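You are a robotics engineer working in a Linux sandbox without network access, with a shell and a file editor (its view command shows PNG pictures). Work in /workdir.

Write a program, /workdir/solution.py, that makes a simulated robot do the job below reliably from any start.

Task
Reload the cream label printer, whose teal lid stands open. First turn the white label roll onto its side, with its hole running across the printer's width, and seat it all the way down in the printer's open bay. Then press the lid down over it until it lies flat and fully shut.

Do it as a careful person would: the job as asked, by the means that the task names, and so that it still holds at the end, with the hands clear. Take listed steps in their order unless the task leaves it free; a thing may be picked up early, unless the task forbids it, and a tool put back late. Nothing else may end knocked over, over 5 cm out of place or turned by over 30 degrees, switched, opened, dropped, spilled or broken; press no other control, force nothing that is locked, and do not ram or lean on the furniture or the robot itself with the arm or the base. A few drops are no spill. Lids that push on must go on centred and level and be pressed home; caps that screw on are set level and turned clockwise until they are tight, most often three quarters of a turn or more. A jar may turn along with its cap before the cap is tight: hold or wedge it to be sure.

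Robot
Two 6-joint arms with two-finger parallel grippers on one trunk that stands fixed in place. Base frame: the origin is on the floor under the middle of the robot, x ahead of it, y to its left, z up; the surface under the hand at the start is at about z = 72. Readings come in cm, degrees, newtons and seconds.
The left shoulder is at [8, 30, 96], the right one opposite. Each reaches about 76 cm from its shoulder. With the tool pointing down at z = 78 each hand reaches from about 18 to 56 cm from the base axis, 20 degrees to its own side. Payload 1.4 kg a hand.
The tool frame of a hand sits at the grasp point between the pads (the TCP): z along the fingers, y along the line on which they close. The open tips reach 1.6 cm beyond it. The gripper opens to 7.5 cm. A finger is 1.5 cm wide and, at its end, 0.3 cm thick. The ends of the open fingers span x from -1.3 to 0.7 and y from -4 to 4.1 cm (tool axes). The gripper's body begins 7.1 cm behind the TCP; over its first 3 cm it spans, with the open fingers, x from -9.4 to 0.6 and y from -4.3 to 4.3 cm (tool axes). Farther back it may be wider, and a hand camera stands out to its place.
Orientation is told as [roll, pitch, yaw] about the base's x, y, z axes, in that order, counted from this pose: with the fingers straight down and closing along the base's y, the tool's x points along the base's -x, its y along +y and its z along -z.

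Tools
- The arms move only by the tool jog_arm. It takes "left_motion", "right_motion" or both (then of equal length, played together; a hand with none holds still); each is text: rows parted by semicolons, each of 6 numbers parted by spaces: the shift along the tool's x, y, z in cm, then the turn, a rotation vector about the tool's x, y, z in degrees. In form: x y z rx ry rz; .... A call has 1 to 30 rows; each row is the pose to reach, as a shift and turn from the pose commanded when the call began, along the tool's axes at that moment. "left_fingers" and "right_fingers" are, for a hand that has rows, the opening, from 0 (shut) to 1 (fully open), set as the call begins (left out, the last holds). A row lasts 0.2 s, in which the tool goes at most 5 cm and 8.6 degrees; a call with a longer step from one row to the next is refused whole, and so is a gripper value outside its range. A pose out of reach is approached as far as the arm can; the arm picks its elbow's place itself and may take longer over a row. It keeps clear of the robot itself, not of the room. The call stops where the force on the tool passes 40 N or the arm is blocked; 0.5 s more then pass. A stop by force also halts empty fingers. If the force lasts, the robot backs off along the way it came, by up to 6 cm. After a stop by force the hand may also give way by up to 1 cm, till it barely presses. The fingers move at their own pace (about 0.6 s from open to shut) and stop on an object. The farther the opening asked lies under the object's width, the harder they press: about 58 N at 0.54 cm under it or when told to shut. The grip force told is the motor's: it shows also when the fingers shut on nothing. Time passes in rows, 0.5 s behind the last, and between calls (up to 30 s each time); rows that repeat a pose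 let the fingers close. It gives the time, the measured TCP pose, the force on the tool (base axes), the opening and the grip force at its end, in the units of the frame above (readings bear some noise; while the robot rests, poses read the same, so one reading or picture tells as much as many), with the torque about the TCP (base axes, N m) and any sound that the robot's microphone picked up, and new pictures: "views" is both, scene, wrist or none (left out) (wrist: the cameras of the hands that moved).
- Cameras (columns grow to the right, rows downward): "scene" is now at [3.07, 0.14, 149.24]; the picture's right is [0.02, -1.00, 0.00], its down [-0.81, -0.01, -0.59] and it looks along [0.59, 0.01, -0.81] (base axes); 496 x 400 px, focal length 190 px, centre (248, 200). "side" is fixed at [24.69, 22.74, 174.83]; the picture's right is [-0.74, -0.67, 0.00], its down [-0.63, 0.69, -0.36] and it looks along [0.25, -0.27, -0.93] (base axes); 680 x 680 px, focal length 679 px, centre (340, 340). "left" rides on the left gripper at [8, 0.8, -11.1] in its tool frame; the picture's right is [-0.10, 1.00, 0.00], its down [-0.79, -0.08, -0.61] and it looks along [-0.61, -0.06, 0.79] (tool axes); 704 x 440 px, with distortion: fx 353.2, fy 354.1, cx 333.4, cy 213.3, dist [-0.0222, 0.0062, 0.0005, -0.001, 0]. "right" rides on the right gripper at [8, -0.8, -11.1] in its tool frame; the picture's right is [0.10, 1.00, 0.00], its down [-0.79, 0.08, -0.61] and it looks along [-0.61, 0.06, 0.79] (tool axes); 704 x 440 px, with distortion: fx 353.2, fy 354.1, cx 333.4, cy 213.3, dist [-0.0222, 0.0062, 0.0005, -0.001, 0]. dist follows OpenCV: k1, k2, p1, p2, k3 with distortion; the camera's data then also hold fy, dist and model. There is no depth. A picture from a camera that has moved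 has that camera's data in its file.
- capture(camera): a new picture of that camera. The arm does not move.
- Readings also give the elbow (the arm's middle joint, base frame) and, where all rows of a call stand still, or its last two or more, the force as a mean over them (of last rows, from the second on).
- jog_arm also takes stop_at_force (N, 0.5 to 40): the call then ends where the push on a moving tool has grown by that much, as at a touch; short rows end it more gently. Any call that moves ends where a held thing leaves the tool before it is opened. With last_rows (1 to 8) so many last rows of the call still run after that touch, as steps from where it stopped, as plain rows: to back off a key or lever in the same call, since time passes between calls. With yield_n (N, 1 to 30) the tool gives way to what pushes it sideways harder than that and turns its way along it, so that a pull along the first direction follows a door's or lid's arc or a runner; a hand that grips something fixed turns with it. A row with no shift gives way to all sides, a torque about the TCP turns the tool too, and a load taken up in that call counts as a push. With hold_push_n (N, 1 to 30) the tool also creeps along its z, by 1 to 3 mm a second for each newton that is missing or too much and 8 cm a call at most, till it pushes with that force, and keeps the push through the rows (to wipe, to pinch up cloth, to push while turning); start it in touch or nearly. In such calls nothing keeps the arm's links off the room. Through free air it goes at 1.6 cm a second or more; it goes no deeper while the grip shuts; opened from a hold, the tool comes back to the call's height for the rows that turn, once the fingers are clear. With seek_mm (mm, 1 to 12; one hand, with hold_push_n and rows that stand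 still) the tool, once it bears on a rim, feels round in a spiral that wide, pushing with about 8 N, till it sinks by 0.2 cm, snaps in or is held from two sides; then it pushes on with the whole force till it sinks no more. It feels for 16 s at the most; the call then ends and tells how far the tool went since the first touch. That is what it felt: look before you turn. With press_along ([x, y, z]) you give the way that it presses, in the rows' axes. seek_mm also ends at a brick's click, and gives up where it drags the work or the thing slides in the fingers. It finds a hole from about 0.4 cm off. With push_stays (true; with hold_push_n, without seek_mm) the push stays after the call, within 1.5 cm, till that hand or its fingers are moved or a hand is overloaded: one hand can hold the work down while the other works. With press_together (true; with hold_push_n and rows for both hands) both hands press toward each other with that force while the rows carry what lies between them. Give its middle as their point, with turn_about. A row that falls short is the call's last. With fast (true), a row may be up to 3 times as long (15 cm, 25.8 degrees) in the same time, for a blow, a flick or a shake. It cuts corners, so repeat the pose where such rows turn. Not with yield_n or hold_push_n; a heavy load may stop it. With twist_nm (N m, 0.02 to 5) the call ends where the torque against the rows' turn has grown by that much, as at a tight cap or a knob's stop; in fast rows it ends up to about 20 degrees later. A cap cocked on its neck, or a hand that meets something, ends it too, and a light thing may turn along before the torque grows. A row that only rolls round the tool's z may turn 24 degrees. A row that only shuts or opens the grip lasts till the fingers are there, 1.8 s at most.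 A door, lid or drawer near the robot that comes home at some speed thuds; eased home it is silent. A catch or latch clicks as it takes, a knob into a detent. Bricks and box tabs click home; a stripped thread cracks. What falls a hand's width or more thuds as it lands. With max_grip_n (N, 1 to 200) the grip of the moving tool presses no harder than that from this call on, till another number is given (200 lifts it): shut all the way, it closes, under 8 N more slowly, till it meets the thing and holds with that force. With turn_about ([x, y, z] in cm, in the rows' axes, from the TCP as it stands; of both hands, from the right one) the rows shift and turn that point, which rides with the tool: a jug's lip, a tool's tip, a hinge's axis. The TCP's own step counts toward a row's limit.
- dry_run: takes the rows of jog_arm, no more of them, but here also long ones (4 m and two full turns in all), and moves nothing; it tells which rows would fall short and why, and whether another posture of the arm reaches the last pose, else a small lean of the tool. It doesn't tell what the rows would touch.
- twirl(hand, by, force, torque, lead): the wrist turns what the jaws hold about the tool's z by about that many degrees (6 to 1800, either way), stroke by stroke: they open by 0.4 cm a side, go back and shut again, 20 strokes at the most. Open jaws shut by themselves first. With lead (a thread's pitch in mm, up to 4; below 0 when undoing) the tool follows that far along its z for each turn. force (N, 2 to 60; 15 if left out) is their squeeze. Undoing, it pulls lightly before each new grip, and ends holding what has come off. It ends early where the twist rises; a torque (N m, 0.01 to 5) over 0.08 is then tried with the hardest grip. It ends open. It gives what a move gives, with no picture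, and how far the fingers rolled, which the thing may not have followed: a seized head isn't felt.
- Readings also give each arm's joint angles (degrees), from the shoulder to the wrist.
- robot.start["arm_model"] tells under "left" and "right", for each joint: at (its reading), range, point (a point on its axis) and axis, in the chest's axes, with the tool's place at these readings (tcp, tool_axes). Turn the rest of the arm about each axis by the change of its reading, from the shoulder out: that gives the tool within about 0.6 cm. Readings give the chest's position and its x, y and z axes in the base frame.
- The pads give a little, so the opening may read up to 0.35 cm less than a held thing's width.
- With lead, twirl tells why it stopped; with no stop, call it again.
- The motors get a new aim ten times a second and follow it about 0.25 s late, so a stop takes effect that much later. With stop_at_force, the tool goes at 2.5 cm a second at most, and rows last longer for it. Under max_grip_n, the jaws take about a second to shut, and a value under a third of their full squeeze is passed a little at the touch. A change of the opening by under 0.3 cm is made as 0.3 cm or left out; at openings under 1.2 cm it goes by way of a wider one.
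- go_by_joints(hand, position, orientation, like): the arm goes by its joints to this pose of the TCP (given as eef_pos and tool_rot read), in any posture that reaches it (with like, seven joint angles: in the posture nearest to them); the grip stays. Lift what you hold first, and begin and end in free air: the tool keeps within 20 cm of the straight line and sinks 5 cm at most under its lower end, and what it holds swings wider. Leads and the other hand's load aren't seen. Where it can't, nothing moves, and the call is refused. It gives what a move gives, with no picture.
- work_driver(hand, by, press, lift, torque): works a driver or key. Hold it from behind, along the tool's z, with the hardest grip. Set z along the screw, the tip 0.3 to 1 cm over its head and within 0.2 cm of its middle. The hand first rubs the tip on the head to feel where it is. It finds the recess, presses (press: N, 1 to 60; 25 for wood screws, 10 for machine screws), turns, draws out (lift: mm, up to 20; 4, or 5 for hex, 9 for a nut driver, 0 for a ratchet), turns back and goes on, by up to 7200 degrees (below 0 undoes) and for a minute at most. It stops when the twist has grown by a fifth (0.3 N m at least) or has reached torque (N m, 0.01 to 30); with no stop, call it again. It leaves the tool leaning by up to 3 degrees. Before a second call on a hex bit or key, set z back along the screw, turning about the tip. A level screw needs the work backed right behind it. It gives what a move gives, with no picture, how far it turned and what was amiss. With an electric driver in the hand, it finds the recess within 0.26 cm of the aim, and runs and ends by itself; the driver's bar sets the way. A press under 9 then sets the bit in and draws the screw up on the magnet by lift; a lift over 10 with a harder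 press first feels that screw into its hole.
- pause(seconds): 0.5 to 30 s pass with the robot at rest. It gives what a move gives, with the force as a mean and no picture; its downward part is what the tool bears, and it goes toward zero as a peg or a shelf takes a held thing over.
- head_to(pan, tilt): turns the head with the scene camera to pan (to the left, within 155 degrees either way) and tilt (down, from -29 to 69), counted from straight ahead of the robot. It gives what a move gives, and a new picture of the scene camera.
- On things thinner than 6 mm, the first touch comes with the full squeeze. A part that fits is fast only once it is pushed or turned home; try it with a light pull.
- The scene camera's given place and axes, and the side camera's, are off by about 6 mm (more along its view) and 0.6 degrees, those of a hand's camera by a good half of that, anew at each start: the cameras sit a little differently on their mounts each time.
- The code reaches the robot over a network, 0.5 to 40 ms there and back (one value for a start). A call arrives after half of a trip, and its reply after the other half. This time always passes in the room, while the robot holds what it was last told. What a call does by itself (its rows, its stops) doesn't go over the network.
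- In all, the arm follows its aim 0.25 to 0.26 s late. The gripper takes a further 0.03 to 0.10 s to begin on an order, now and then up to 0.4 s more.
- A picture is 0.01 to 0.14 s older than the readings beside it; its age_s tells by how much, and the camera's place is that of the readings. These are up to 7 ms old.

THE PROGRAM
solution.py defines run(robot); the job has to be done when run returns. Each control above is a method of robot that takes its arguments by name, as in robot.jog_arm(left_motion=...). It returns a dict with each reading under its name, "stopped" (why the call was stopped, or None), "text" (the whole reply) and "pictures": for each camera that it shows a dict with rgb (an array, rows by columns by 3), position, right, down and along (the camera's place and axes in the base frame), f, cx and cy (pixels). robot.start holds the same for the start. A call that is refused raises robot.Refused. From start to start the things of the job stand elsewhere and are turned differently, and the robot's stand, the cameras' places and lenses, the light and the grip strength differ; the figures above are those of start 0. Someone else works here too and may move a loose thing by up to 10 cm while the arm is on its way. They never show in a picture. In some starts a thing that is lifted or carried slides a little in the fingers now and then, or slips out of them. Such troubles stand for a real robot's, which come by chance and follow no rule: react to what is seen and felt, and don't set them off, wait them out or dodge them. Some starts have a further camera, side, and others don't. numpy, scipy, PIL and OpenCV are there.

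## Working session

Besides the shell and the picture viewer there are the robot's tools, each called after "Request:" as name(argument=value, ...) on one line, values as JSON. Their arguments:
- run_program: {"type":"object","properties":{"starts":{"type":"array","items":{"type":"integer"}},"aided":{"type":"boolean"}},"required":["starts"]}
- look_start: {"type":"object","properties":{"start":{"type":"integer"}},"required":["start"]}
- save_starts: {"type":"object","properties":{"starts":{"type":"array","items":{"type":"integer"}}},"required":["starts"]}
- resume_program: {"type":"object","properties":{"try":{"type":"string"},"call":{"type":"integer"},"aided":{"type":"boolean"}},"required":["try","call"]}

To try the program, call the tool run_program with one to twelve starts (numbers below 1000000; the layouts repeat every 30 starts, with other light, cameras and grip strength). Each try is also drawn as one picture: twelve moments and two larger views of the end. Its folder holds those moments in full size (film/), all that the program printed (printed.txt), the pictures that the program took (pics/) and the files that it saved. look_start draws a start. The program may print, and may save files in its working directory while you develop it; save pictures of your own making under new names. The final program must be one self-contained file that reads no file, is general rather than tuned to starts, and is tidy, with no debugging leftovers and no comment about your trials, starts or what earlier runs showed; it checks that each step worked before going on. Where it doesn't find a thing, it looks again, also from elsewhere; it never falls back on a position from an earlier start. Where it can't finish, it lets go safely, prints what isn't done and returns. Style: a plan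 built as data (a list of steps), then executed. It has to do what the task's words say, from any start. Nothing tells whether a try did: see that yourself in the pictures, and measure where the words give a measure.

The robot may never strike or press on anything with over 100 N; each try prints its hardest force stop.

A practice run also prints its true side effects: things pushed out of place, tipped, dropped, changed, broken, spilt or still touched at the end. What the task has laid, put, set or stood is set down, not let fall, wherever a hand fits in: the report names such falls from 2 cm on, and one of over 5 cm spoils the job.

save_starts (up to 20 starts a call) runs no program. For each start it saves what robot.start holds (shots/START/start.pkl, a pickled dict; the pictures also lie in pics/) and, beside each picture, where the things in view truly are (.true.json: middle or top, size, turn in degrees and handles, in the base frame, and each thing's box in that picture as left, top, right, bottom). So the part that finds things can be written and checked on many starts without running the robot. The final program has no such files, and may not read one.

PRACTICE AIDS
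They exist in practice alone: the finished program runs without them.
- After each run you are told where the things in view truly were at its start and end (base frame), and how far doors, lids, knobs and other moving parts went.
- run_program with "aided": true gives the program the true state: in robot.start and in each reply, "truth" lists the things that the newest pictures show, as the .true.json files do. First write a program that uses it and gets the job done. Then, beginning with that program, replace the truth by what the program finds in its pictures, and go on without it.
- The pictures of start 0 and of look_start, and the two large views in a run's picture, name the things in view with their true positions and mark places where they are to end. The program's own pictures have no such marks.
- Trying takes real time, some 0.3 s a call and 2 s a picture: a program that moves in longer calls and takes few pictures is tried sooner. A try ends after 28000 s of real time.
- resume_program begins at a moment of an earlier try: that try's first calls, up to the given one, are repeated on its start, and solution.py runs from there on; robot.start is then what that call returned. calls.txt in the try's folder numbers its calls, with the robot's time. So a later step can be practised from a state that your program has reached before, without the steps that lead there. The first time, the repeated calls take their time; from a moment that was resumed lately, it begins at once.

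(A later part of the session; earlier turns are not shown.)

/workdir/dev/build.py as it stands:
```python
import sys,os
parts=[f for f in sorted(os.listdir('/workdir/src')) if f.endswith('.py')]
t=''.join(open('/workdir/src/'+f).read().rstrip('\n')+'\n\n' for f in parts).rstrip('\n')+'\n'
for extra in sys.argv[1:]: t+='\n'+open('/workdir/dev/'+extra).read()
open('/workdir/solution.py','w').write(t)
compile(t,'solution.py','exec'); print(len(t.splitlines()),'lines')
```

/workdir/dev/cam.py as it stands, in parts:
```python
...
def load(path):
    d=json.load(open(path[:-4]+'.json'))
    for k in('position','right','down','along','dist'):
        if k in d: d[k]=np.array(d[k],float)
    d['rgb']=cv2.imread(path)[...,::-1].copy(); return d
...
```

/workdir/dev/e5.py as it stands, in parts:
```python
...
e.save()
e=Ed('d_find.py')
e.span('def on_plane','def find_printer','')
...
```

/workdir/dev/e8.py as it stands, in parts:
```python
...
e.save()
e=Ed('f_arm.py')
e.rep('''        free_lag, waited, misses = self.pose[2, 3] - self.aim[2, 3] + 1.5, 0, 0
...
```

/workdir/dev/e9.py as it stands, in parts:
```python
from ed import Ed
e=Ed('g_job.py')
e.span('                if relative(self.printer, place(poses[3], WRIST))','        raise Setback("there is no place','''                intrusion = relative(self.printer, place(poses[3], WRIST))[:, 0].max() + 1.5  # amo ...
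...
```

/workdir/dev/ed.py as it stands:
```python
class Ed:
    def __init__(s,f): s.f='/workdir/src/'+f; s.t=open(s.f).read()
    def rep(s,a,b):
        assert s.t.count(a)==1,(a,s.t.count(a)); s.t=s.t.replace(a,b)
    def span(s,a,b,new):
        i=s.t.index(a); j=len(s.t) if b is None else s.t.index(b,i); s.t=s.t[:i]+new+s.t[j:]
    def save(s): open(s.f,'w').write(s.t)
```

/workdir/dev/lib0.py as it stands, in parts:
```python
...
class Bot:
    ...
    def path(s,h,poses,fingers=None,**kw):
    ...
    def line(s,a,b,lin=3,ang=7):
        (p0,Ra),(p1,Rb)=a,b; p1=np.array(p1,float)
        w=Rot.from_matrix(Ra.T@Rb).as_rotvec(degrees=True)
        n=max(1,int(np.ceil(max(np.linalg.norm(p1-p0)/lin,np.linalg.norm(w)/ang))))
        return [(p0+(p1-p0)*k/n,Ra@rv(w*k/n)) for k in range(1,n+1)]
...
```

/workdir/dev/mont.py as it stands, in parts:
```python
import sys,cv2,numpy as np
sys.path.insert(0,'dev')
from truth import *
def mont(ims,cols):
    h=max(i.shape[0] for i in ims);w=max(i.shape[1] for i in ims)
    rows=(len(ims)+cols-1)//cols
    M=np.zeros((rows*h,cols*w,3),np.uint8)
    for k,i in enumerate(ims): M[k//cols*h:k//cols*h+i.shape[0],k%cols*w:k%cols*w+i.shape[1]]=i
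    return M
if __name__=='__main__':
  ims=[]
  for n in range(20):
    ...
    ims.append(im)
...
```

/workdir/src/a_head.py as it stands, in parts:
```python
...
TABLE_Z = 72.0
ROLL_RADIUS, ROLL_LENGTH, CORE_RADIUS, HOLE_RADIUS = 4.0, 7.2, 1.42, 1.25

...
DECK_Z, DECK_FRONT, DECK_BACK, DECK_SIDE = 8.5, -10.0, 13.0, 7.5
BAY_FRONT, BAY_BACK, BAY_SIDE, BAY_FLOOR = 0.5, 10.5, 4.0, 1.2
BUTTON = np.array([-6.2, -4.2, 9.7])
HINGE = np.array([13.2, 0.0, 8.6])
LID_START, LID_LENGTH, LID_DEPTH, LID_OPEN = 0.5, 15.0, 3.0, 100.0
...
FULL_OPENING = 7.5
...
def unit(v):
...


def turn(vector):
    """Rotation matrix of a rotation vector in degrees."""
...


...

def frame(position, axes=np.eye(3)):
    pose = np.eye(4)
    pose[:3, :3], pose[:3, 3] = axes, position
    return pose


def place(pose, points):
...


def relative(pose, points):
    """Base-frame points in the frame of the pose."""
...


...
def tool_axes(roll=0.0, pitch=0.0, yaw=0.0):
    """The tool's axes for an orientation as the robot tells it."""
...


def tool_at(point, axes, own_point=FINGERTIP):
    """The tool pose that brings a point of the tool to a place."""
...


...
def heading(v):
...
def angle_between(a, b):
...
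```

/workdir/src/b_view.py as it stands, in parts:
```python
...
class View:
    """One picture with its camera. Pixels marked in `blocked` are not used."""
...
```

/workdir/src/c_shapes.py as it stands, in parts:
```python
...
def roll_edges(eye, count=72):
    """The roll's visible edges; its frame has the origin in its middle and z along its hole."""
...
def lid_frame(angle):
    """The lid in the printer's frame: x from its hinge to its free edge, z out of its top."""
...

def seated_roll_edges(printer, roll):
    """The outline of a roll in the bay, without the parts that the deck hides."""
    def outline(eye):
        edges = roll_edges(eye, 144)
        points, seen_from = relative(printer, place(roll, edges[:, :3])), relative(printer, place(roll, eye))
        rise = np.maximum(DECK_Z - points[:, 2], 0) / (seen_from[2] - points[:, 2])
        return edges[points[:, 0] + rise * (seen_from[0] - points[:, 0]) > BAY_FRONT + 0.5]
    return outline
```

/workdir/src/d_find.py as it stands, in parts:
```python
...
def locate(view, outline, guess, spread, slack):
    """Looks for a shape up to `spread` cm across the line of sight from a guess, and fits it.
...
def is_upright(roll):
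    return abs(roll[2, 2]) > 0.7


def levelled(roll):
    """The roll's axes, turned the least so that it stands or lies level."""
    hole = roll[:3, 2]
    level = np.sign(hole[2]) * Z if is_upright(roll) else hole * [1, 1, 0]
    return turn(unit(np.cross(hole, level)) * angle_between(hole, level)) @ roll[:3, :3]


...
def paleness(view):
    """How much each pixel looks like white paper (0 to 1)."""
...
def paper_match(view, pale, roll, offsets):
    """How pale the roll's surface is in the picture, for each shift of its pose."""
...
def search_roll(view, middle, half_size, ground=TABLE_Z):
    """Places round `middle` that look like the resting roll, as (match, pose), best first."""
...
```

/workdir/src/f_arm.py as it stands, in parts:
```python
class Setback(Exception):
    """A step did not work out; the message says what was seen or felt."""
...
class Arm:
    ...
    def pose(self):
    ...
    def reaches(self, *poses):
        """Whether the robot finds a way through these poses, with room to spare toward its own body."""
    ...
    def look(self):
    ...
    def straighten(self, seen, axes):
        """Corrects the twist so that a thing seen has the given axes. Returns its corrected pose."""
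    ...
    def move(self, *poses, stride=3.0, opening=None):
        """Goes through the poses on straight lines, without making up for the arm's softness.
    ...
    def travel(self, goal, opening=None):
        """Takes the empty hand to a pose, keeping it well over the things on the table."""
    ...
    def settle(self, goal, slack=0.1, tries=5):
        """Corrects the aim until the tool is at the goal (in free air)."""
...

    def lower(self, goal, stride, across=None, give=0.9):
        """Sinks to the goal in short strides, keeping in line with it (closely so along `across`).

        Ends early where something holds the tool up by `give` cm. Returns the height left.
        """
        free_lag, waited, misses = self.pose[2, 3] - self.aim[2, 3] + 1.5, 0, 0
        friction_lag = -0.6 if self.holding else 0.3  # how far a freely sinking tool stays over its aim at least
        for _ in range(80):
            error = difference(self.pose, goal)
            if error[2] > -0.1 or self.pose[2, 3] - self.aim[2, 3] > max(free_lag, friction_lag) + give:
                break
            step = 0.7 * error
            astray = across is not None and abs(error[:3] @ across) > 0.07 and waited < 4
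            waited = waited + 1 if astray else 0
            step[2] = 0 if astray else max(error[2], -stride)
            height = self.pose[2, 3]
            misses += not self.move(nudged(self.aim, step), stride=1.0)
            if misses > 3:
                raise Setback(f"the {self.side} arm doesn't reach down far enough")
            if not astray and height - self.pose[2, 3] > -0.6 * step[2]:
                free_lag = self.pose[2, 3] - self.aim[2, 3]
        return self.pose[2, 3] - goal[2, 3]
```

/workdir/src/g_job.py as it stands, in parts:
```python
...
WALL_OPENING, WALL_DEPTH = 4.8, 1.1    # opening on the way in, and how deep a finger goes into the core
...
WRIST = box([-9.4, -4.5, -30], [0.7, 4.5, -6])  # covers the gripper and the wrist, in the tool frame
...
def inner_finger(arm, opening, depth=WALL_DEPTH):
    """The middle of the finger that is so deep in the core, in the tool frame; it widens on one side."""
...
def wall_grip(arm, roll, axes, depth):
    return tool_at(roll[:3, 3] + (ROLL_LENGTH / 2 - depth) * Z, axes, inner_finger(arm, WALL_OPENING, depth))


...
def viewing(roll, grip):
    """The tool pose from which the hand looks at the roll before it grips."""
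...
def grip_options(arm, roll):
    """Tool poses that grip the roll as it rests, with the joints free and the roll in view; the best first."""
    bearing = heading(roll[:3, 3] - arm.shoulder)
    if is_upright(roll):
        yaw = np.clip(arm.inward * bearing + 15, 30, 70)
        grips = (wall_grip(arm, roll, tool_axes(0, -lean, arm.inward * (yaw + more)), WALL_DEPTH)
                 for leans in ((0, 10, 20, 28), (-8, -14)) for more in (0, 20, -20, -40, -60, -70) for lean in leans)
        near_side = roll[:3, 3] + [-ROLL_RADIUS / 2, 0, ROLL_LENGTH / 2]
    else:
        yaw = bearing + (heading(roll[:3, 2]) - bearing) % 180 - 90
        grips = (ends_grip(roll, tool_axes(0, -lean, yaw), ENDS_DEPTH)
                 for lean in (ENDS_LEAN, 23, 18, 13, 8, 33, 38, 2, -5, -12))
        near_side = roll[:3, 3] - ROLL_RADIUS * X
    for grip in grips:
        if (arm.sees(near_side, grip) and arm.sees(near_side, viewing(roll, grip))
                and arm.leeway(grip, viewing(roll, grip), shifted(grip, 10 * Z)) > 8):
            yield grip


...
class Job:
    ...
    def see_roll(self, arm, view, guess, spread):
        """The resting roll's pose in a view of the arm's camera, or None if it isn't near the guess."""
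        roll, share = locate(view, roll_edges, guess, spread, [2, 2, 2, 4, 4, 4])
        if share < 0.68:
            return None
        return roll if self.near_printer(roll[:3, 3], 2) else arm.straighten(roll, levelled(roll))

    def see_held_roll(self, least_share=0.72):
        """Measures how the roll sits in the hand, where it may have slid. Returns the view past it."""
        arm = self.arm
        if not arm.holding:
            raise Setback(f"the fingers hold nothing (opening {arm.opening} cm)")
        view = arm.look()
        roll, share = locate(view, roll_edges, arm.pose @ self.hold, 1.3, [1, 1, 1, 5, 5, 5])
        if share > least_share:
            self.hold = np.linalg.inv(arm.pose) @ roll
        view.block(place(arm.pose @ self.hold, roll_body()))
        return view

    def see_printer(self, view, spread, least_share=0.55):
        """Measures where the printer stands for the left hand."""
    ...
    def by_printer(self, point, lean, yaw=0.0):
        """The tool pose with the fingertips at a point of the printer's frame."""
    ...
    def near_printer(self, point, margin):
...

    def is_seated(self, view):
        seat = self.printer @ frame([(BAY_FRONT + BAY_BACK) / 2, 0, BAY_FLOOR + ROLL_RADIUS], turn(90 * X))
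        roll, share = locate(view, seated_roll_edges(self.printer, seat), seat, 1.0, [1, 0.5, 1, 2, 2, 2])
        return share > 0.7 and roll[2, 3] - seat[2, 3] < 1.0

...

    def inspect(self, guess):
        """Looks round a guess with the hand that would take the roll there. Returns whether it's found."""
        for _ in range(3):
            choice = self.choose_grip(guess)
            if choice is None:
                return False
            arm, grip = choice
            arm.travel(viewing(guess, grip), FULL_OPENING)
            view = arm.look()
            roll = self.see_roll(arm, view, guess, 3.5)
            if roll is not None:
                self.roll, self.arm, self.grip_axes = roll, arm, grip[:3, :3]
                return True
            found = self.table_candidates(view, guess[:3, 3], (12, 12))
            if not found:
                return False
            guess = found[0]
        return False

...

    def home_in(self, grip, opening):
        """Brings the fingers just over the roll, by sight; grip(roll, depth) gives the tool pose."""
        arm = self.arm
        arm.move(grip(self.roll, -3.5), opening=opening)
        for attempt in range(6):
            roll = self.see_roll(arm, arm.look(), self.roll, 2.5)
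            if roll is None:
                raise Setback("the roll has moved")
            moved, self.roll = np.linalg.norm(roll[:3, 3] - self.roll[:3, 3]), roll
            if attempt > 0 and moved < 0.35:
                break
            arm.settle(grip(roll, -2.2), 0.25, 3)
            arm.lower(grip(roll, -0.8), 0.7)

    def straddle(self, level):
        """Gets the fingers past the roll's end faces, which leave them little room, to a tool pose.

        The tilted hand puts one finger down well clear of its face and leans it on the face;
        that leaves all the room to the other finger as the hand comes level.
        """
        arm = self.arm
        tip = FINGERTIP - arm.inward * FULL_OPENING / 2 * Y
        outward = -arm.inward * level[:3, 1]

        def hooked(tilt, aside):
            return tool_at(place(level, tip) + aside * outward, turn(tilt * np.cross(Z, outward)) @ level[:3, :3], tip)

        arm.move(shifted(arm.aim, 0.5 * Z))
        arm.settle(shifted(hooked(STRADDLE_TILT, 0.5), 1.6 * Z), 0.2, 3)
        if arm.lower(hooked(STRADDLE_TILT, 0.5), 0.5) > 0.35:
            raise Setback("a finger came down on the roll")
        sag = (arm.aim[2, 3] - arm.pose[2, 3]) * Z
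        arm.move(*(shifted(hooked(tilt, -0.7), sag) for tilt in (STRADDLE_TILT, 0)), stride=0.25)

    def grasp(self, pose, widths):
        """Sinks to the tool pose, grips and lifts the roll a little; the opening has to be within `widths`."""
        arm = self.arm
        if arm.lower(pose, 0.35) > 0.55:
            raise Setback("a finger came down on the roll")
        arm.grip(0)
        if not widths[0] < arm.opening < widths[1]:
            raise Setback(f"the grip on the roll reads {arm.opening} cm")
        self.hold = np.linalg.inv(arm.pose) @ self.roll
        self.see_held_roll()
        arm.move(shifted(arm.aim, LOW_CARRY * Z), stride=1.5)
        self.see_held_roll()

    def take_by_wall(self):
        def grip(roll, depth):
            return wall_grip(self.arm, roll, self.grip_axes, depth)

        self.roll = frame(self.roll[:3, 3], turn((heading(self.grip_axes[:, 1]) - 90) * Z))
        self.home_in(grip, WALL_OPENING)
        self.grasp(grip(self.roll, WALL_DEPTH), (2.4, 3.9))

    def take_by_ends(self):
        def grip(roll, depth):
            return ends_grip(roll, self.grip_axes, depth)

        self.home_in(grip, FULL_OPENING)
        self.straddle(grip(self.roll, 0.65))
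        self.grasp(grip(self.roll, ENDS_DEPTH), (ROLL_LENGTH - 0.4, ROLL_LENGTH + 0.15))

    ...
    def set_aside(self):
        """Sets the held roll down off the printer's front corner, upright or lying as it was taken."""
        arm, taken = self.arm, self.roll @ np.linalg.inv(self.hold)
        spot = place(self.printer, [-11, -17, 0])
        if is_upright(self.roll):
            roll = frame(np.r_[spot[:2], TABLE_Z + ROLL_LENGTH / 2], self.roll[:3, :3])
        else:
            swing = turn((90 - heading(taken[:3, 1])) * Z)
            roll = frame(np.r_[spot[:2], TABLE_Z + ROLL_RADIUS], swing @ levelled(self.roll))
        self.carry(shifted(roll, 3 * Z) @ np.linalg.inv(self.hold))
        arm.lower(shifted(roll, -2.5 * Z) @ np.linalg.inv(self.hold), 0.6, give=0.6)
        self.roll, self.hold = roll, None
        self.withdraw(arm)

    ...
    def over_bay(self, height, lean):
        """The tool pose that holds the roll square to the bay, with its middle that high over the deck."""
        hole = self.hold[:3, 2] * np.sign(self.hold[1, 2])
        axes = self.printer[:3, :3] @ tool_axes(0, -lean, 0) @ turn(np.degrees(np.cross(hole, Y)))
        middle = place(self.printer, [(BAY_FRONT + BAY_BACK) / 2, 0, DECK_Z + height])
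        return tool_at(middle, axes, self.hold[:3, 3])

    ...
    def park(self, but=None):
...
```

View /workdir/dev/m1.png

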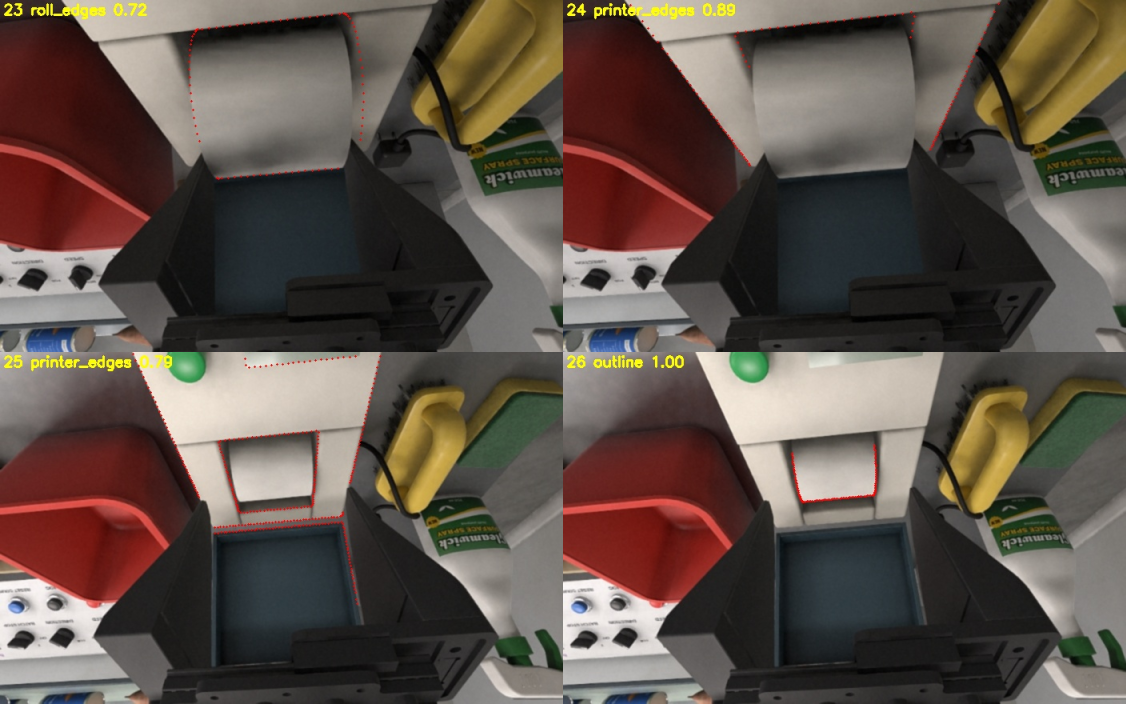

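```bash
cd /workdir && python3 - <<'E'
import cv2,sys
sys.path.insert(0,'dev')
from mont import mont
ims=[cv2.resize(cv2.imread(f'runs/026_start{s}/fit{n:03d}.jpg'),None,fx=.75,fy=.75,interpolation=cv2.INTER_AREA) for s,n in((3062,16),(3092,17),(3122,17),(3122,20))]
cv2.imwrite('dev/m.png',mont(ims,2))
E
for s in 3062 3092 3122; do grep -n "" runs/026_start$s/calls.txt | sed -n 80,92p | cut -c1-90; ls runs/026_start$s/pics | grep png | tr '\n' ' '; done; cat dev/truth.py dev/cam.py | head -50
```

```text
80:80 82.7 s jog_arm
81:81 83.8 s jog_arm
82:82 86.3 s pause
83:83 87.9 s jog_arm
84:84 88.6 s go_by_joints
85:85 90.1 s jog_arm
86:86 90.1 s capture
87:87 91.2 s dry_run
88:88 92.5 s jog_arm
89:89 92.5 s capture
90:90 92.9 s dry_run
91:91 94.6 s jog_arm
92:92 94.6 s capture
000_left.png 000_right.png 000_scene.png 000_side.png 001_scene.png 002_scene.png 009_right.png 011_right.png 018_right.png 028_right.png 030_right.png 033_right.png 036_right.png 046_right.png 048_right.png 054_left.png 056_left.png 059_left.png 062_left.png 067_left.png 088_left.png 090_left.png 101_left.png 105_left.png 108_left.png 109_scene.png 111_scene.png 112_scene.png 115_right.png 119_right.png 122_right.png 123_scene.png 126_right.png 129_right.png 133_right.png 134_scene.png 138_left.png 141_left.png 144_left.png 146_scene.png 151_right.png 153_scene.png 156_right.png 157_scene.png 160_right.png 163_right.png 167_right.png 168_scene.png 169_scene.png 172_left.png 176_left.png 179_left.png 181_scene.png 184_left.png 187_left.png 190_left.png 193_scene.png 194_scene.png 197_right.png 200_right.png 203_right.png 204_scene.png 207_right.png 210_right.png 213_right.png 214_scene.png 217_left.png 220_left.png 224_left.png 226_scene.png 228_scene.png 229_scene.png 232_right.png 235_right.png 238_right.png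 239_scene.png 242_right.png 245_right.png 248_right.png 249_scene.png 252_left.png 255_left.png 258_left.png 260_scene.png 262_scene.png 263_scene.png 266_right.png 269_right.png 272_right.png 273_scene.png 276_right.png 279_right.png 282_right.png 283_scene.png 286_left.png 289_left.png 292_left.png 294_scene.png 298_right.png 300_scene.png 303_right.png 304_scene.png 307_right.png 310_right.png 313_right.png 314_scene.png 317_right.png 320_right.png 323_right.png 324_scene.png 327_left.png 330_left.png 333_left.png 336_left.png 80:80 82.6 s jog_arm
81:81 83.8 s jog_arm
82:82 86.3 s pause
83:83 87.8 s jog_arm
84:84 88.5 s go_by_joints
85:85 90.2 s jog_arm
86:86 90.2 s capture
87:87 91.3 s dry_run
88:88 92.7 s jog_arm
89:89 92.7 s capture
90:90 93.0 s dry_run
91:91 94.8 s jog_arm
92:92 94.8 s capture
000_left.png 000_right.png 000_scene.png 000_side.png 001_scene.png 002_scene.png 009_right.png 011_right.png 017_right.png 026_right.png 028_right.png 032_right.png 034_right.png 044_right.png 046_right.png 048_right.png 055_left.png 057_left.png 060_left.png 063_left.png 068_left.png 087_left.png 090_left.png 101_left.png 105_left.png 108_left.png 109_scene.png 114_right.png 117_right.png 120_right.png 141_scene.png 144_right.png 147_right.png 151_right.png 173_scene.png 176_right.png 180_right.png 183_right.png 184_scene.png 187_right.png 190_right.png 194_right.png 195_scene.png 198_left.png 202_left.png 205_left.png 207_scene.png 211_right.png 214_scene.png 217_right.png 220_right.png 224_right.png 225_scene.png 226_scene.png 227_scene.png 230_left.png 233_left.png 237_left.png 239_scene.png 243_right.png 246_right.png 250_right.png 252_scene.png 255_right.png 258_right.png 261_right.png 262_scene.png 263_scene.png 264_scene.png 267_left.png 270_left.png 273_left.png 276_scene.png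 280_right.png 283_right.png 286_right.png 290_right.png 292_scene.png 295_right.png 298_right.png 301_right.png 304_right.png 305_scene.png 308_right.png 311_right.png 314_right.png 315_scene.png 318_right.png 321_right.png 324_right.png 325_scene.png 328_left.png 331_left.png 334_left.png 336_scene.png 340_right.png 343_right.png 346_right.png 348_scene.png 351_right.png 354_right.png 357_right.png 358_scene.png 359_scene.png 380_scene.png 383_right.png 386_right.png 389_right.png 392_right.png 396_left.png 399_left.png 402_left.png 404_scene.png 408_right.png 411_right.png 414_right.png 416_scene.png 419_right.png 422_right.png 425_right.png 428_right.png 429_scene.png 432_right.png 435_right.png 438_right.png 439_scene.png 440_scene.png 443_left.png 446_left.png 449_left.png 80:80 87.1 s jog_arm
81:81 87.8 s go_by_joints
82:82 89.6 s jog_arm
83:83 89.6 s capture
84:84 90.8 s dry_run
85:85 93.1 s jog_arm
86:86 93.1 s capture
87:87 93.8 s dry_run
88:88 95.5 s jog_arm
89:89 95.5 s capture
90:90 96.0 s capture
91:91 100.5 s jog_arm
92:92 100.5 s dry_run
000_left.png 000_right.png 000_scene.png 000_side.png 001_scene.png 002_scene.png 009_right.png 011_right.png 016_right.png 025_right.png 027_right.png 031_right.png 034_right.png 043_right.png 045_right.png 047_right.png 053_left.png 055_left.png 058_left.png 061_left.png 066_left.png 084_left.png 087_left.png 098_left.png 102_left.png 105_left.png 106_scene.png 111_right.png 113_scene.png 116_right.png 117_scene.png 118_scene.png 121_right.png 122_scene.png 126_left.png 129_left.png 132_left.png 135_scene.png 139_right.png 143_right.png 145_scene.png 148_right.png 149_scene.png 150_scene.png 153_right.png 154_scene.png 157_left.png 161_left.png 164_left.png 166_scene.png 170_right.png 173_scene.png 176_right.png 179_right.png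 180_scene.png 181_scene.png 182_scene.png 185_left.png 188_left.png 192_left.png 194_scene.png 198_right.png 201_right.png 204_scene.png 207_right.png 210_right.png 213_right.png 217_right.png 218_scene.png 221_right.png 222_scene.png 225_right.png 226_scene.png 229_left.png 232_left.png 235_left.png 238_scene.png 242_right.png 244_scene.png 247_right.png 248_scene.png 249_scene.png 250_scene.png 253_left.png 256_left.png 259_left.png 261_scene.png 265_right.png 267_scene.png 270_right.png 271_scene.png 272_scene.png 275_right.png 276_scene.png 279_left.png 282_left.png 285_left.png import json,glob,pickle
def truth(n):
    T={}
    for f in sorted(glob.glob(f'/workdir/shots/{n}/pics/*.true.json')):
        for t in json.load(open(f))['things']:
            T.setdefault(t['name'],t)
    return T
def start(n): return pickle.load(open(f'/workdir/shots/{n}/start.pkl','rb'))
if __name__=='__main__':
  for n in range(40):
    T=truth(n); s=start(n)
    r=T['label roll'];p=T['label printer'];b=T.get('roll bay',{});l=T['printer lid']
    print(n,'roll',r['centre'],r['size'],r['tilt'],'| pr',p['centre'],p['size'],p['yaw'],'| bay',b.get('top'),b.get('size'),'| lid',l['pivot'],l['now'],l['handles'],list(s['pictures'])[-1], s['left_eef_pos'],s['chest position'])
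import json,cv2,numpy as np,glob
def load(path):
    d=json.load(open(path[:-4]+'.json'))
    for k in('position','right','down','along','dist'):
        if k in d: d[k]=np.array(d[k],float)
    d['rgb']=cv2.imread(path)[...,::-1].copy(); return d
def pic(run,name): return load(glob.glob(f'/workdir/runs/{run}*/pics/{name}*.png')[0])
def proj(c,P):
    Q=(np.asarray(P,float)-c['position'])@np.array([c['right'],c['down'],c['along']]).T
    x,y=Q[...,0]/Q[...,2],Q[...,1]/Q[...,2]
    if 'dist' in c:
        k1,k2,p1,p2,k3=c['dist'];r2=x*x+y*y;k=1+k1*r2+k2*r2*r2
        x,y=x*k+2*p1*x*y+p2*(r2+2*x*x),y*k+p1*(r2+2*y*y)+2*p2*x*y
    return np.stack([c['f']*x+c['cx'],c.get('fy',c['f'])*y+c['cy']],-1)
def rect(c,o,u,v,ur,vr,ppc=25):
    U,V=np.meshgrid(np.arange(ur[0],ur[1],1/ppc),np.arange(vr[0],vr[1],1/ppc))
    uv=proj(c,np.array(o)+U[...,None]*np.array(u)+V[...,None]*np.array(v)).astype(np.float32)
    return cv2.remap(c['rgb'],uv[...,0],uv[...,1],cv2.INTER_CUBIC)
```

View /workdir/dev/m.png

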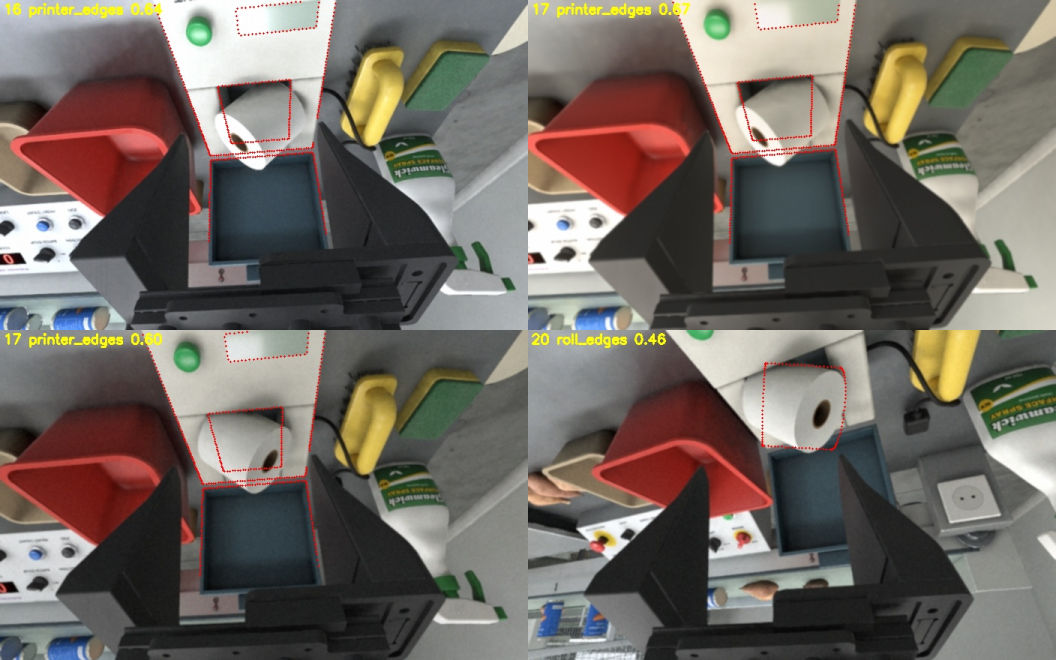

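```bash
cd /workdir && cp -r src /tmp/src_before_tilt && cd dev && python3 - <<'E'
from ed import Ed
e=Ed('c_shapes.py')
e.span('def seated_roll_edges',None,'''def sunken_roll_edges(printer, roll):
    """The outline of a roll in or on the printer, without the parts that the deck hides."""
    def outline(eye):
        edges = roll_edges(eye, 144)
        points, seen_from = relative(printer, place(roll, edges[:, :3])), relative(printer, place(roll, eye))
        rise = (DECK_Z - points[:, 2:]) / (seen_from[2] - points[:, 2:])
        x, y, _ = (points + rise * (seen_from - points)).T
        return edges[(points[:, 2] > DECK_Z) | ((x > BAY_FRONT + 0.5) & (np.abs(y) < BAY_SIDE))]
    return outline
''')
e.save()
e=Ed('a_head.py')
e.rep('ROLL_RADIUS, ROLL_LENGTH, CORE_RADIUS, HOLE_RADIUS = 4.0, 7.2, 1.42, 1.25','ROLL_RADIUS, ROLL_LENGTH, CORE_RADIUS = 4.0, 7.2, 1.42')
e.rep('''def frame(position''','''def swing(a, b):
    """The least rotation that takes direction a to direction b."""
    return turn(unit(np.cross(a, b)) * angle_between(a, b))


def frame(position''')
e.save()
e=Ed('d_find.py')
e.rep('''    return abs(roll[2, 2]) > 0.7
''','''    return abs(roll[2, 2]) > 0.5


def upward(roll):
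    """The direction of the roll's hole, toward its upper end."""
    return np.sign(roll[2, 2]) * roll[:3, 2]
''')
e.rep('''    return turn(unit(np.cross(hole, level)) * angle_between(hole, level)) @ roll[:3, :3]''','''    return swing(hole, level) @ roll[:3, :3]''')
e.save()
e=Ed('f_arm.py')
e.rep('''    def lower(self, goal, stride, across=None, give=0.9):
        """Sinks to the goal in short strides, keeping in line with it (closely so along `across`).
''','''    def lower(self, goal, stride, across=None, give=0.9, line=Z):
        """Sinks to the goal in short strides, keeping on a line through it (closely so along `across`).
''')
e.rep('''            step = 0.7 * error
''','''''')
e.rep('''            step[2] = 0 if astray else max(error[2], -stride)
''','''            slope = np.r_[line / line[2], 0, 0, 0]
            step = 0.7 * (error - error[2] * slope) + (0 if astray else max(error[2], -stride)) * slope
''')
e.save()
e=Ed('g_job.py')
e.rep('''    return tool_at(roll[:3, 3] + (ROLL_LENGTH / 2 - depth) * Z, axes, inner_finger(arm, WALL_OPENING, depth))''',
'''    """The tool pose that has one finger so deep in the core of a standing or tilted roll."""
    tip = roll[:3, 3] + (ROLL_LENGTH / 2 - depth) * upward(roll)
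    return tool_at(tip, axes, inner_finger(arm, WALL_OPENING, depth))''')
e.rep('''        grips = (wall_grip(arm, roll, tool_axes(0, -lean, arm.inward * (yaw + more)), WALL_DEPTH)
''','''        tilt = swing(Z, upward(roll))
        grips = (wall_grip(arm, roll, tilt @ tool_axes(0, -lean, arm.inward * (yaw + more)), WALL_DEPTH)
''')
e.span('''        roll, share = locate(view, roll_edges, guess, spread, [2, 2, 2, 4, 4, 4])''','''    def see_held_roll''','''        on_printer = self.near_printer(guess[:3, 3], 2)
        outline = sunken_roll_edges(self.printer, guess) if on_printer else roll_edges
        roll, share = locate(view, outline, guess, spread, [2, 2, 2, 4, 4, 4])
        if share < 0.68:
            return None
        return roll if on_printer else arm.straighten(roll, levelled(roll))

''')
e.span('''    def is_seated''','''    def inspect''','''    def in_bay(self, height, tilt):
        """The pose of a roll in the middle of the bay, tipped toward one of its sides."""
        return self.printer @ frame([BAY_MIDDLE, 0, height], turn(tilt * X))

    def is_seated(self, view):
        seat = self.in_bay(BAY_FLOOR + ROLL_RADIUS, 90)
        roll, share = locate(view, sunken_roll_edges(self.printer, seat), seat, 1.0, [1, 0.5, 1, 2, 2, 2])
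        paper = paper_match(view, paleness(view), roll, np.zeros((1, 3)))[0]
        return share > 0.75 and paper > 0.7 and abs(roll[2, 3] - seat[2, 3]) < 0.8

    def search_printer(self):
        """Looks for the roll in the bay, wedged across the bay's mouth, and on the deck. Returns whether it's found."""
        self.park(but=self.left)
        self.left.travel(self.by_printer([-7, 0, 22], 18), FULL_OPENING)
        view = self.left.look()
        self.see_printer(view, 4, 0.4)
        self.seated = self.is_seated(view)
        if self.seated:
            return True
        wedged = (self.see_roll(self.left, view, self.in_bay(WEDGED_Z, tilt), 1.5) for tilt in (-45, 45))
        on_deck = search_roll(view, self.printer[:3, 3], (10, 6), self.printer[2, 3] + DECK_Z)
        guesses = [roll for roll in wedged if roll is not None] + [roll for match, roll in on_deck[:2] if match > 0.3]
        return any(self.inspect(guess) for guess in guesses)

    def meets_lid(self, pose):
        """Whether the gripper's body, with the tool at this pose, would reach into the open lid."""
        body = relative(self.printer @ lid_frame(LID_OPEN), place(pose, WRIST))
        return self.near_printer(pose[:3, 3], 5) and body[:, 2].max() > -1

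    def choose_grip(self, roll):
        """The arm and the tool pose to take the roll with, or None if no arm reaches it."""
        right_first = is_upright(roll) and upward(roll)[1] < 0.3
        for arm in (self.right, self.left) if right_first else (self.left, self.right):
            for grip in grip_options(arm, roll):
                self.park(but=arm)
                if not self.meets_lid(grip) and arm.reaches(viewing(roll, grip), grip):
                    return arm, grip
        return None

''')
e.span('''    def home_in''','''    def straddle''','''    def home_in(self, grip, opening, line=Z):
        """Brings the fingers just over the roll, by sight; grip(roll, depth) gives the tool pose."""
        arm = self.arm
        arm.move(grip(self.roll, -3.5), opening=opening)
        for attempt in range(6):
            roll = self.see_roll(arm, arm.look(), self.roll, 2.5)
            if roll is None:
                raise Setback("the roll has moved")
            moved, self.roll = np.linalg.norm(roll[:3, 3] - self.roll[:3, 3]), roll
            if attempt > 0 and moved < 0.35:
                break
            arm.settle(grip(roll, -2.2), 0.25, 3)
            arm.lower(grip(roll, -0.8), 0.7, line=line)

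''')
e.rep('''    def grasp(self, pose, widths):''','''    def grasp(self, pose, widths, line=Z):''')
e.rep('''        if arm.lower(pose, 0.35) > 0.55:''','''        if arm.lower(pose, 0.35, line=line) > 0.55:''')
e.span('''        self.roll = frame(self.roll[:3, 3], turn((heading(self.grip_axes''','''    def take_by_ends''','''        hole = upward(self.roll)
        ahead = unit(np.cross(self.grip_axes[:, 1], hole))
        self.roll = frame(self.roll[:3, 3], np.column_stack([ahead, np.cross(hole, ahead), hole]))
        self.home_in(grip, WALL_OPENING, hole)
        self.grasp(grip(self.roll, WALL_DEPTH), (2.4, 3.9), hole)

''')
e.rep('''            roll = frame(np.r_[spot[:2], TABLE_Z + ROLL_LENGTH / 2], self.roll[:3, :3])
        else:
            swing = turn((90 - heading(taken[:3, 1])) * Z)
            roll = frame(np.r_[spot[:2], TABLE_Z + ROLL_RADIUS], swing @ levelled(self.roll))''','''            roll = frame(np.r_[spot[:2], TABLE_Z + ROLL_LENGTH / 2], levelled(self.roll))
        else:
            square = turn((90 - heading(taken[:3, 1])) * Z)
            roll = frame(np.r_[spot[:2], TABLE_Z + ROLL_RADIUS], square @ levelled(self.roll))''')
e.rep('[(BAY_FRONT + BAY_BACK) / 2, 0, DECK_Z + height]','[BAY_MIDDLE, 0, DECK_Z + height]')
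e.save()
e=Ed('a_head.py')
e.rep('''BAY_FRONT, BAY_BACK, BAY_SIDE, BAY_FLOOR = 0.5, 10.5, 4.0, 1.2
''','''BAY_FRONT, BAY_MIDDLE, BAY_BACK, BAY_SIDE, BAY_FLOOR = 0.5, 5.5, 10.5, 4.0, 1.2
WEDGED_Z = DECK_Z + 1.4  # the middle of a roll that rests half tipped on the bay's two side rims
''')
e.save()
E
grep -n "HOLE_RADIUS\|swing\b" ../src/*.py | cut -c1-140
cat > seat_test.py <<'E'
from V import *
import glob,re
class J(Job):
    def __init__(s): pass
def measure(d,f):
    v=View(load(f)); j=J()
    t=open(d+'/trace.txt').read()
    m=re.findall(r'printer_edges share \S+ at \[(.*?)\]',t)[0]
    P=frame(np.array(m.split(),float))
    P,sh=locate(v,printer_edges,P,4,[4,4,4,6,6,6]); j.printer=P
    seat=j.in_bay(BAY_FLOOR+ROLL_RADIUS,90)
    roll,share=locate(v,sunken_roll_edges(P,seat),seat,1.0,[1,.5,1,2,2,2])
    paper=paper_match(v,paleness(v),roll,np.zeros((1,3)))[0]
    w=[locate(v,sunken_roll_edges(P,g),g,1.5,[2,2,2,4,4,4])[1] for g in (j.in_bay(WEDGED_Z,a) for a in(-45,45))]
    return f'pr {sh:.2f} share {share:.2f} paper {paper:.2f} dz {relative(P,roll[:3,3])[2]-5.2:5.2f} wedged {w[0]:.2f} {w[1]:.2f}'
for d in sorted(glob.glob('/workdir/runs/02[25]_start*')):
    L=sorted(glob.glob(d+'/pics/*_left.png'))
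    print(d[-9:],'EMPTY',measure(d,L[2]),'| SEATED',measure(d,L[-2]))
for s,n in((3032,None),(3062,'088'),(3092,'087'),(3122,'084')):
    d=f'/workdir/runs/026_start{s}'
    for f in ([f'{d}/pics/{n}_left.png'] if n else sorted(glob.glob(d+'/pics/*_left.png'))[-5:]): print(s,f[-12:],measure(d,f))
E
python3 seat_test.py
```

```text
../src/a_head.py:51:def swing(a, b):
../src/d_find.py:92:    return swing(hole, level) @ roll[:3, :3]
../src/g_job.py:43:        tilt = swing(Z, upward(roll))
../src/h_plan.py:35:    Step("swing the lid down", Job.swing_lid, always, "swing the lid down"),
../src/h_plan.py:36:    Step("press the lid shut", Job.press_lid, always, "swing the lid down"),
../src/h_plan.py:37:    Step("check that the lid lies flat", Job.check_lid, always, "swing the lid down"),
start1000 EMPTY pr 0.80 share 0.77 paper 0.02 dz  1.15 wedged 0.32 0.29 | SEATED pr 0.68 share 1.00 paper 0.93 dz  0.22 wedged 0.31 0.31
start1031 EMPTY pr 0.81 share 0.76 paper 0.03 dz  1.16 wedged 0.28 0.24 | SEATED pr 0.79 share 1.00 paper 0.96 dz  0.22 wedged 0.28 0.30
start1062 EMPTY pr 0.83 share 0.78 paper 0.09 dz  1.17 wedged 0.29 0.28 | SEATED pr 0.76 share 1.00 paper 0.96 dz  0.24 wedged 0.32 0.31
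start1093 EMPTY pr 0.82 share 0.74 paper 0.13 dz  1.16 wedged 0.29 0.27 | SEATED pr 0.72 share 1.00 paper 0.98 dz  0.23 wedged 0.28 0.33
start1124 EMPTY pr 0.82 share 0.76 paper 0.07 dz  1.12 wedged 0.28 0.27 | SEATED pr 0.69 share 1.00 paper 0.97 dz  0.26 wedged 0.31 0.31
start1155 EMPTY pr 0.76 share 0.71 paper 0.08 dz  1.09 wedged 0.30 0.31 | SEATED pr 0.69 share 0.99 paper 1.00 dz  0.27 wedged 0.30 0.36
start1186 EMPTY pr 0.81 share 0.78 paper 0.04 dz  1.18 wedged 0.27 0.28 | SEATED pr 0.70 share 1.00 paper 0.94 dz  0.23 wedged 0.29 0.25
start1217 EMPTY pr 0.82 share 0.75 paper 0.08 dz  1.18 wedged 0.24 0.27 | SEATED pr 0.70 share 1.00 paper 0.97 dz  0.24 wedged 0.27 0.29
start1248 EMPTY pr 0.82 share 0.82 paper 0.11 dz  1.20 wedged 0.33 0.31 | SEATED pr 0.80 share 1.00 paper 1.00 dz  0.22 wedged 0.36 0.31
start1279 EMPTY pr 0.82 share 0.72 paper 0.09 dz  1.22 wedged 0.29 0.32 | SEATED pr 0.69 share 1.00 paper 0.97 dz  0.25 wedged 0.27 0.35
start1310 EMPTY pr 0.81 share 0.75 paper 0.10 dz  1.08 wedged 0.26 0.26 | SEATED pr 0.80 share 1.00 paper 0.98 dz  0.25 wedged 0.26 0.24
2_start86 EMPTY pr 0.80 share 0.79 paper 0.05 dz  1.23 wedged 0.26 0.26 | SEATED pr 0.68 share 1.00 paper 0.95 dz  0.21 wedged 0.29 0.28
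start1248 EMPTY pr 0.83 share 0.83 paper 0.17 dz  1.18 wedged 0.30 0.28 | SEATED pr 0.76 share 1.00 paper 1.00 dz  0.22 wedged 0.31 0.31
start2026 EMPTY pr 0.81 share 0.77 paper 0.01 dz  1.11 wedged 0.27 0.30 | SEATED pr 0.75 share 1.00 paper 0.94 dz  0.25 wedged 0.30 0.38
start2057 EMPTY pr 0.81 share 0.82 paper 0.04 dz  0.88 wedged 0.31 0.32 | SEATED pr 0.71 share 1.00 paper 0.94 dz  0.24 wedged 0.32 0.36
start2088 EMPTY pr 0.83 share 0.79 paper 0.15 dz  1.13 wedged 0.27 0.28 | SEATED pr 0.73 share 1.00 paper 1.00 dz  0.22 wedged 0.30 0.26
start2119 EMPTY pr 0.81 share 0.76 paper 0.12 dz  1.23 wedged 0.24 0.27 | SEATED pr 0.71 share 1.00 paper 1.00 dz  0.23 wedged 0.27 0.30
start2150 EMPTY pr 0.80 share 0.75 paper 0.28 dz  1.18 wedged 0.26 0.26 | SEATED pr 0.72 share 1.00 paper 0.95 dz  0.23 wedged 0.25 0.26
start2181 EMPTY pr 0.83 share 0.75 paper 0.07 dz  1.13 wedged 0.31 0.35 | SEATED pr 0.69 share 1.00 paper 0.99 dz  0.21 wedged 0.31 0.34
start2212 EMPTY pr 0.73 share 0.74 paper 0.08 dz  1.19 wedged 0.23 0.26 | SEATED pr 0.75 share 1.00 paper 0.99 dz  0.29 wedged 0.28 0.25
3032 097_left.png pr 0.76 share 0.72 paper 0.35 dz  1.97 wedged 0.29 0.31
3032 100_left.png pr 0.66 share 0.43 paper 0.45 dz  1.20 wedged 0.25 0.33
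3032 103_left.png pr 0.63 share 0.69 paper 0.44 dz  1.24 wedged 0.25 0.31
3032 105_left.png pr 0.53 share 0.87 paper 0.26 dz -0.77 wedged 0.26 0.25
3032 107_left.png pr 0.74 share 0.79 paper 0.06 dz -2.34 wedged 0.27 0.29
3062 088_left.png pr 0.34 share 0.29 paper 0.33 dz  0.32 wedged 0.29 0.34
3092 087_left.png pr 0.45 share 0.68 paper 0.75 dz  0.70 wedged 0.37 0.26
3122 084_left.png pr 0.34 share 0.24 paper 0.33 dz  0.19 wedged 0.32 0.32
```

```bash
cd /workdir && sed -i 's/return share > 0.75 and paper > 0.7 and abs/return share > 0.8 and paper > 0.8 and abs/' src/g_job.py && python3 dev/build.py dbg.py inj.py
```

```text
1378 lines
```

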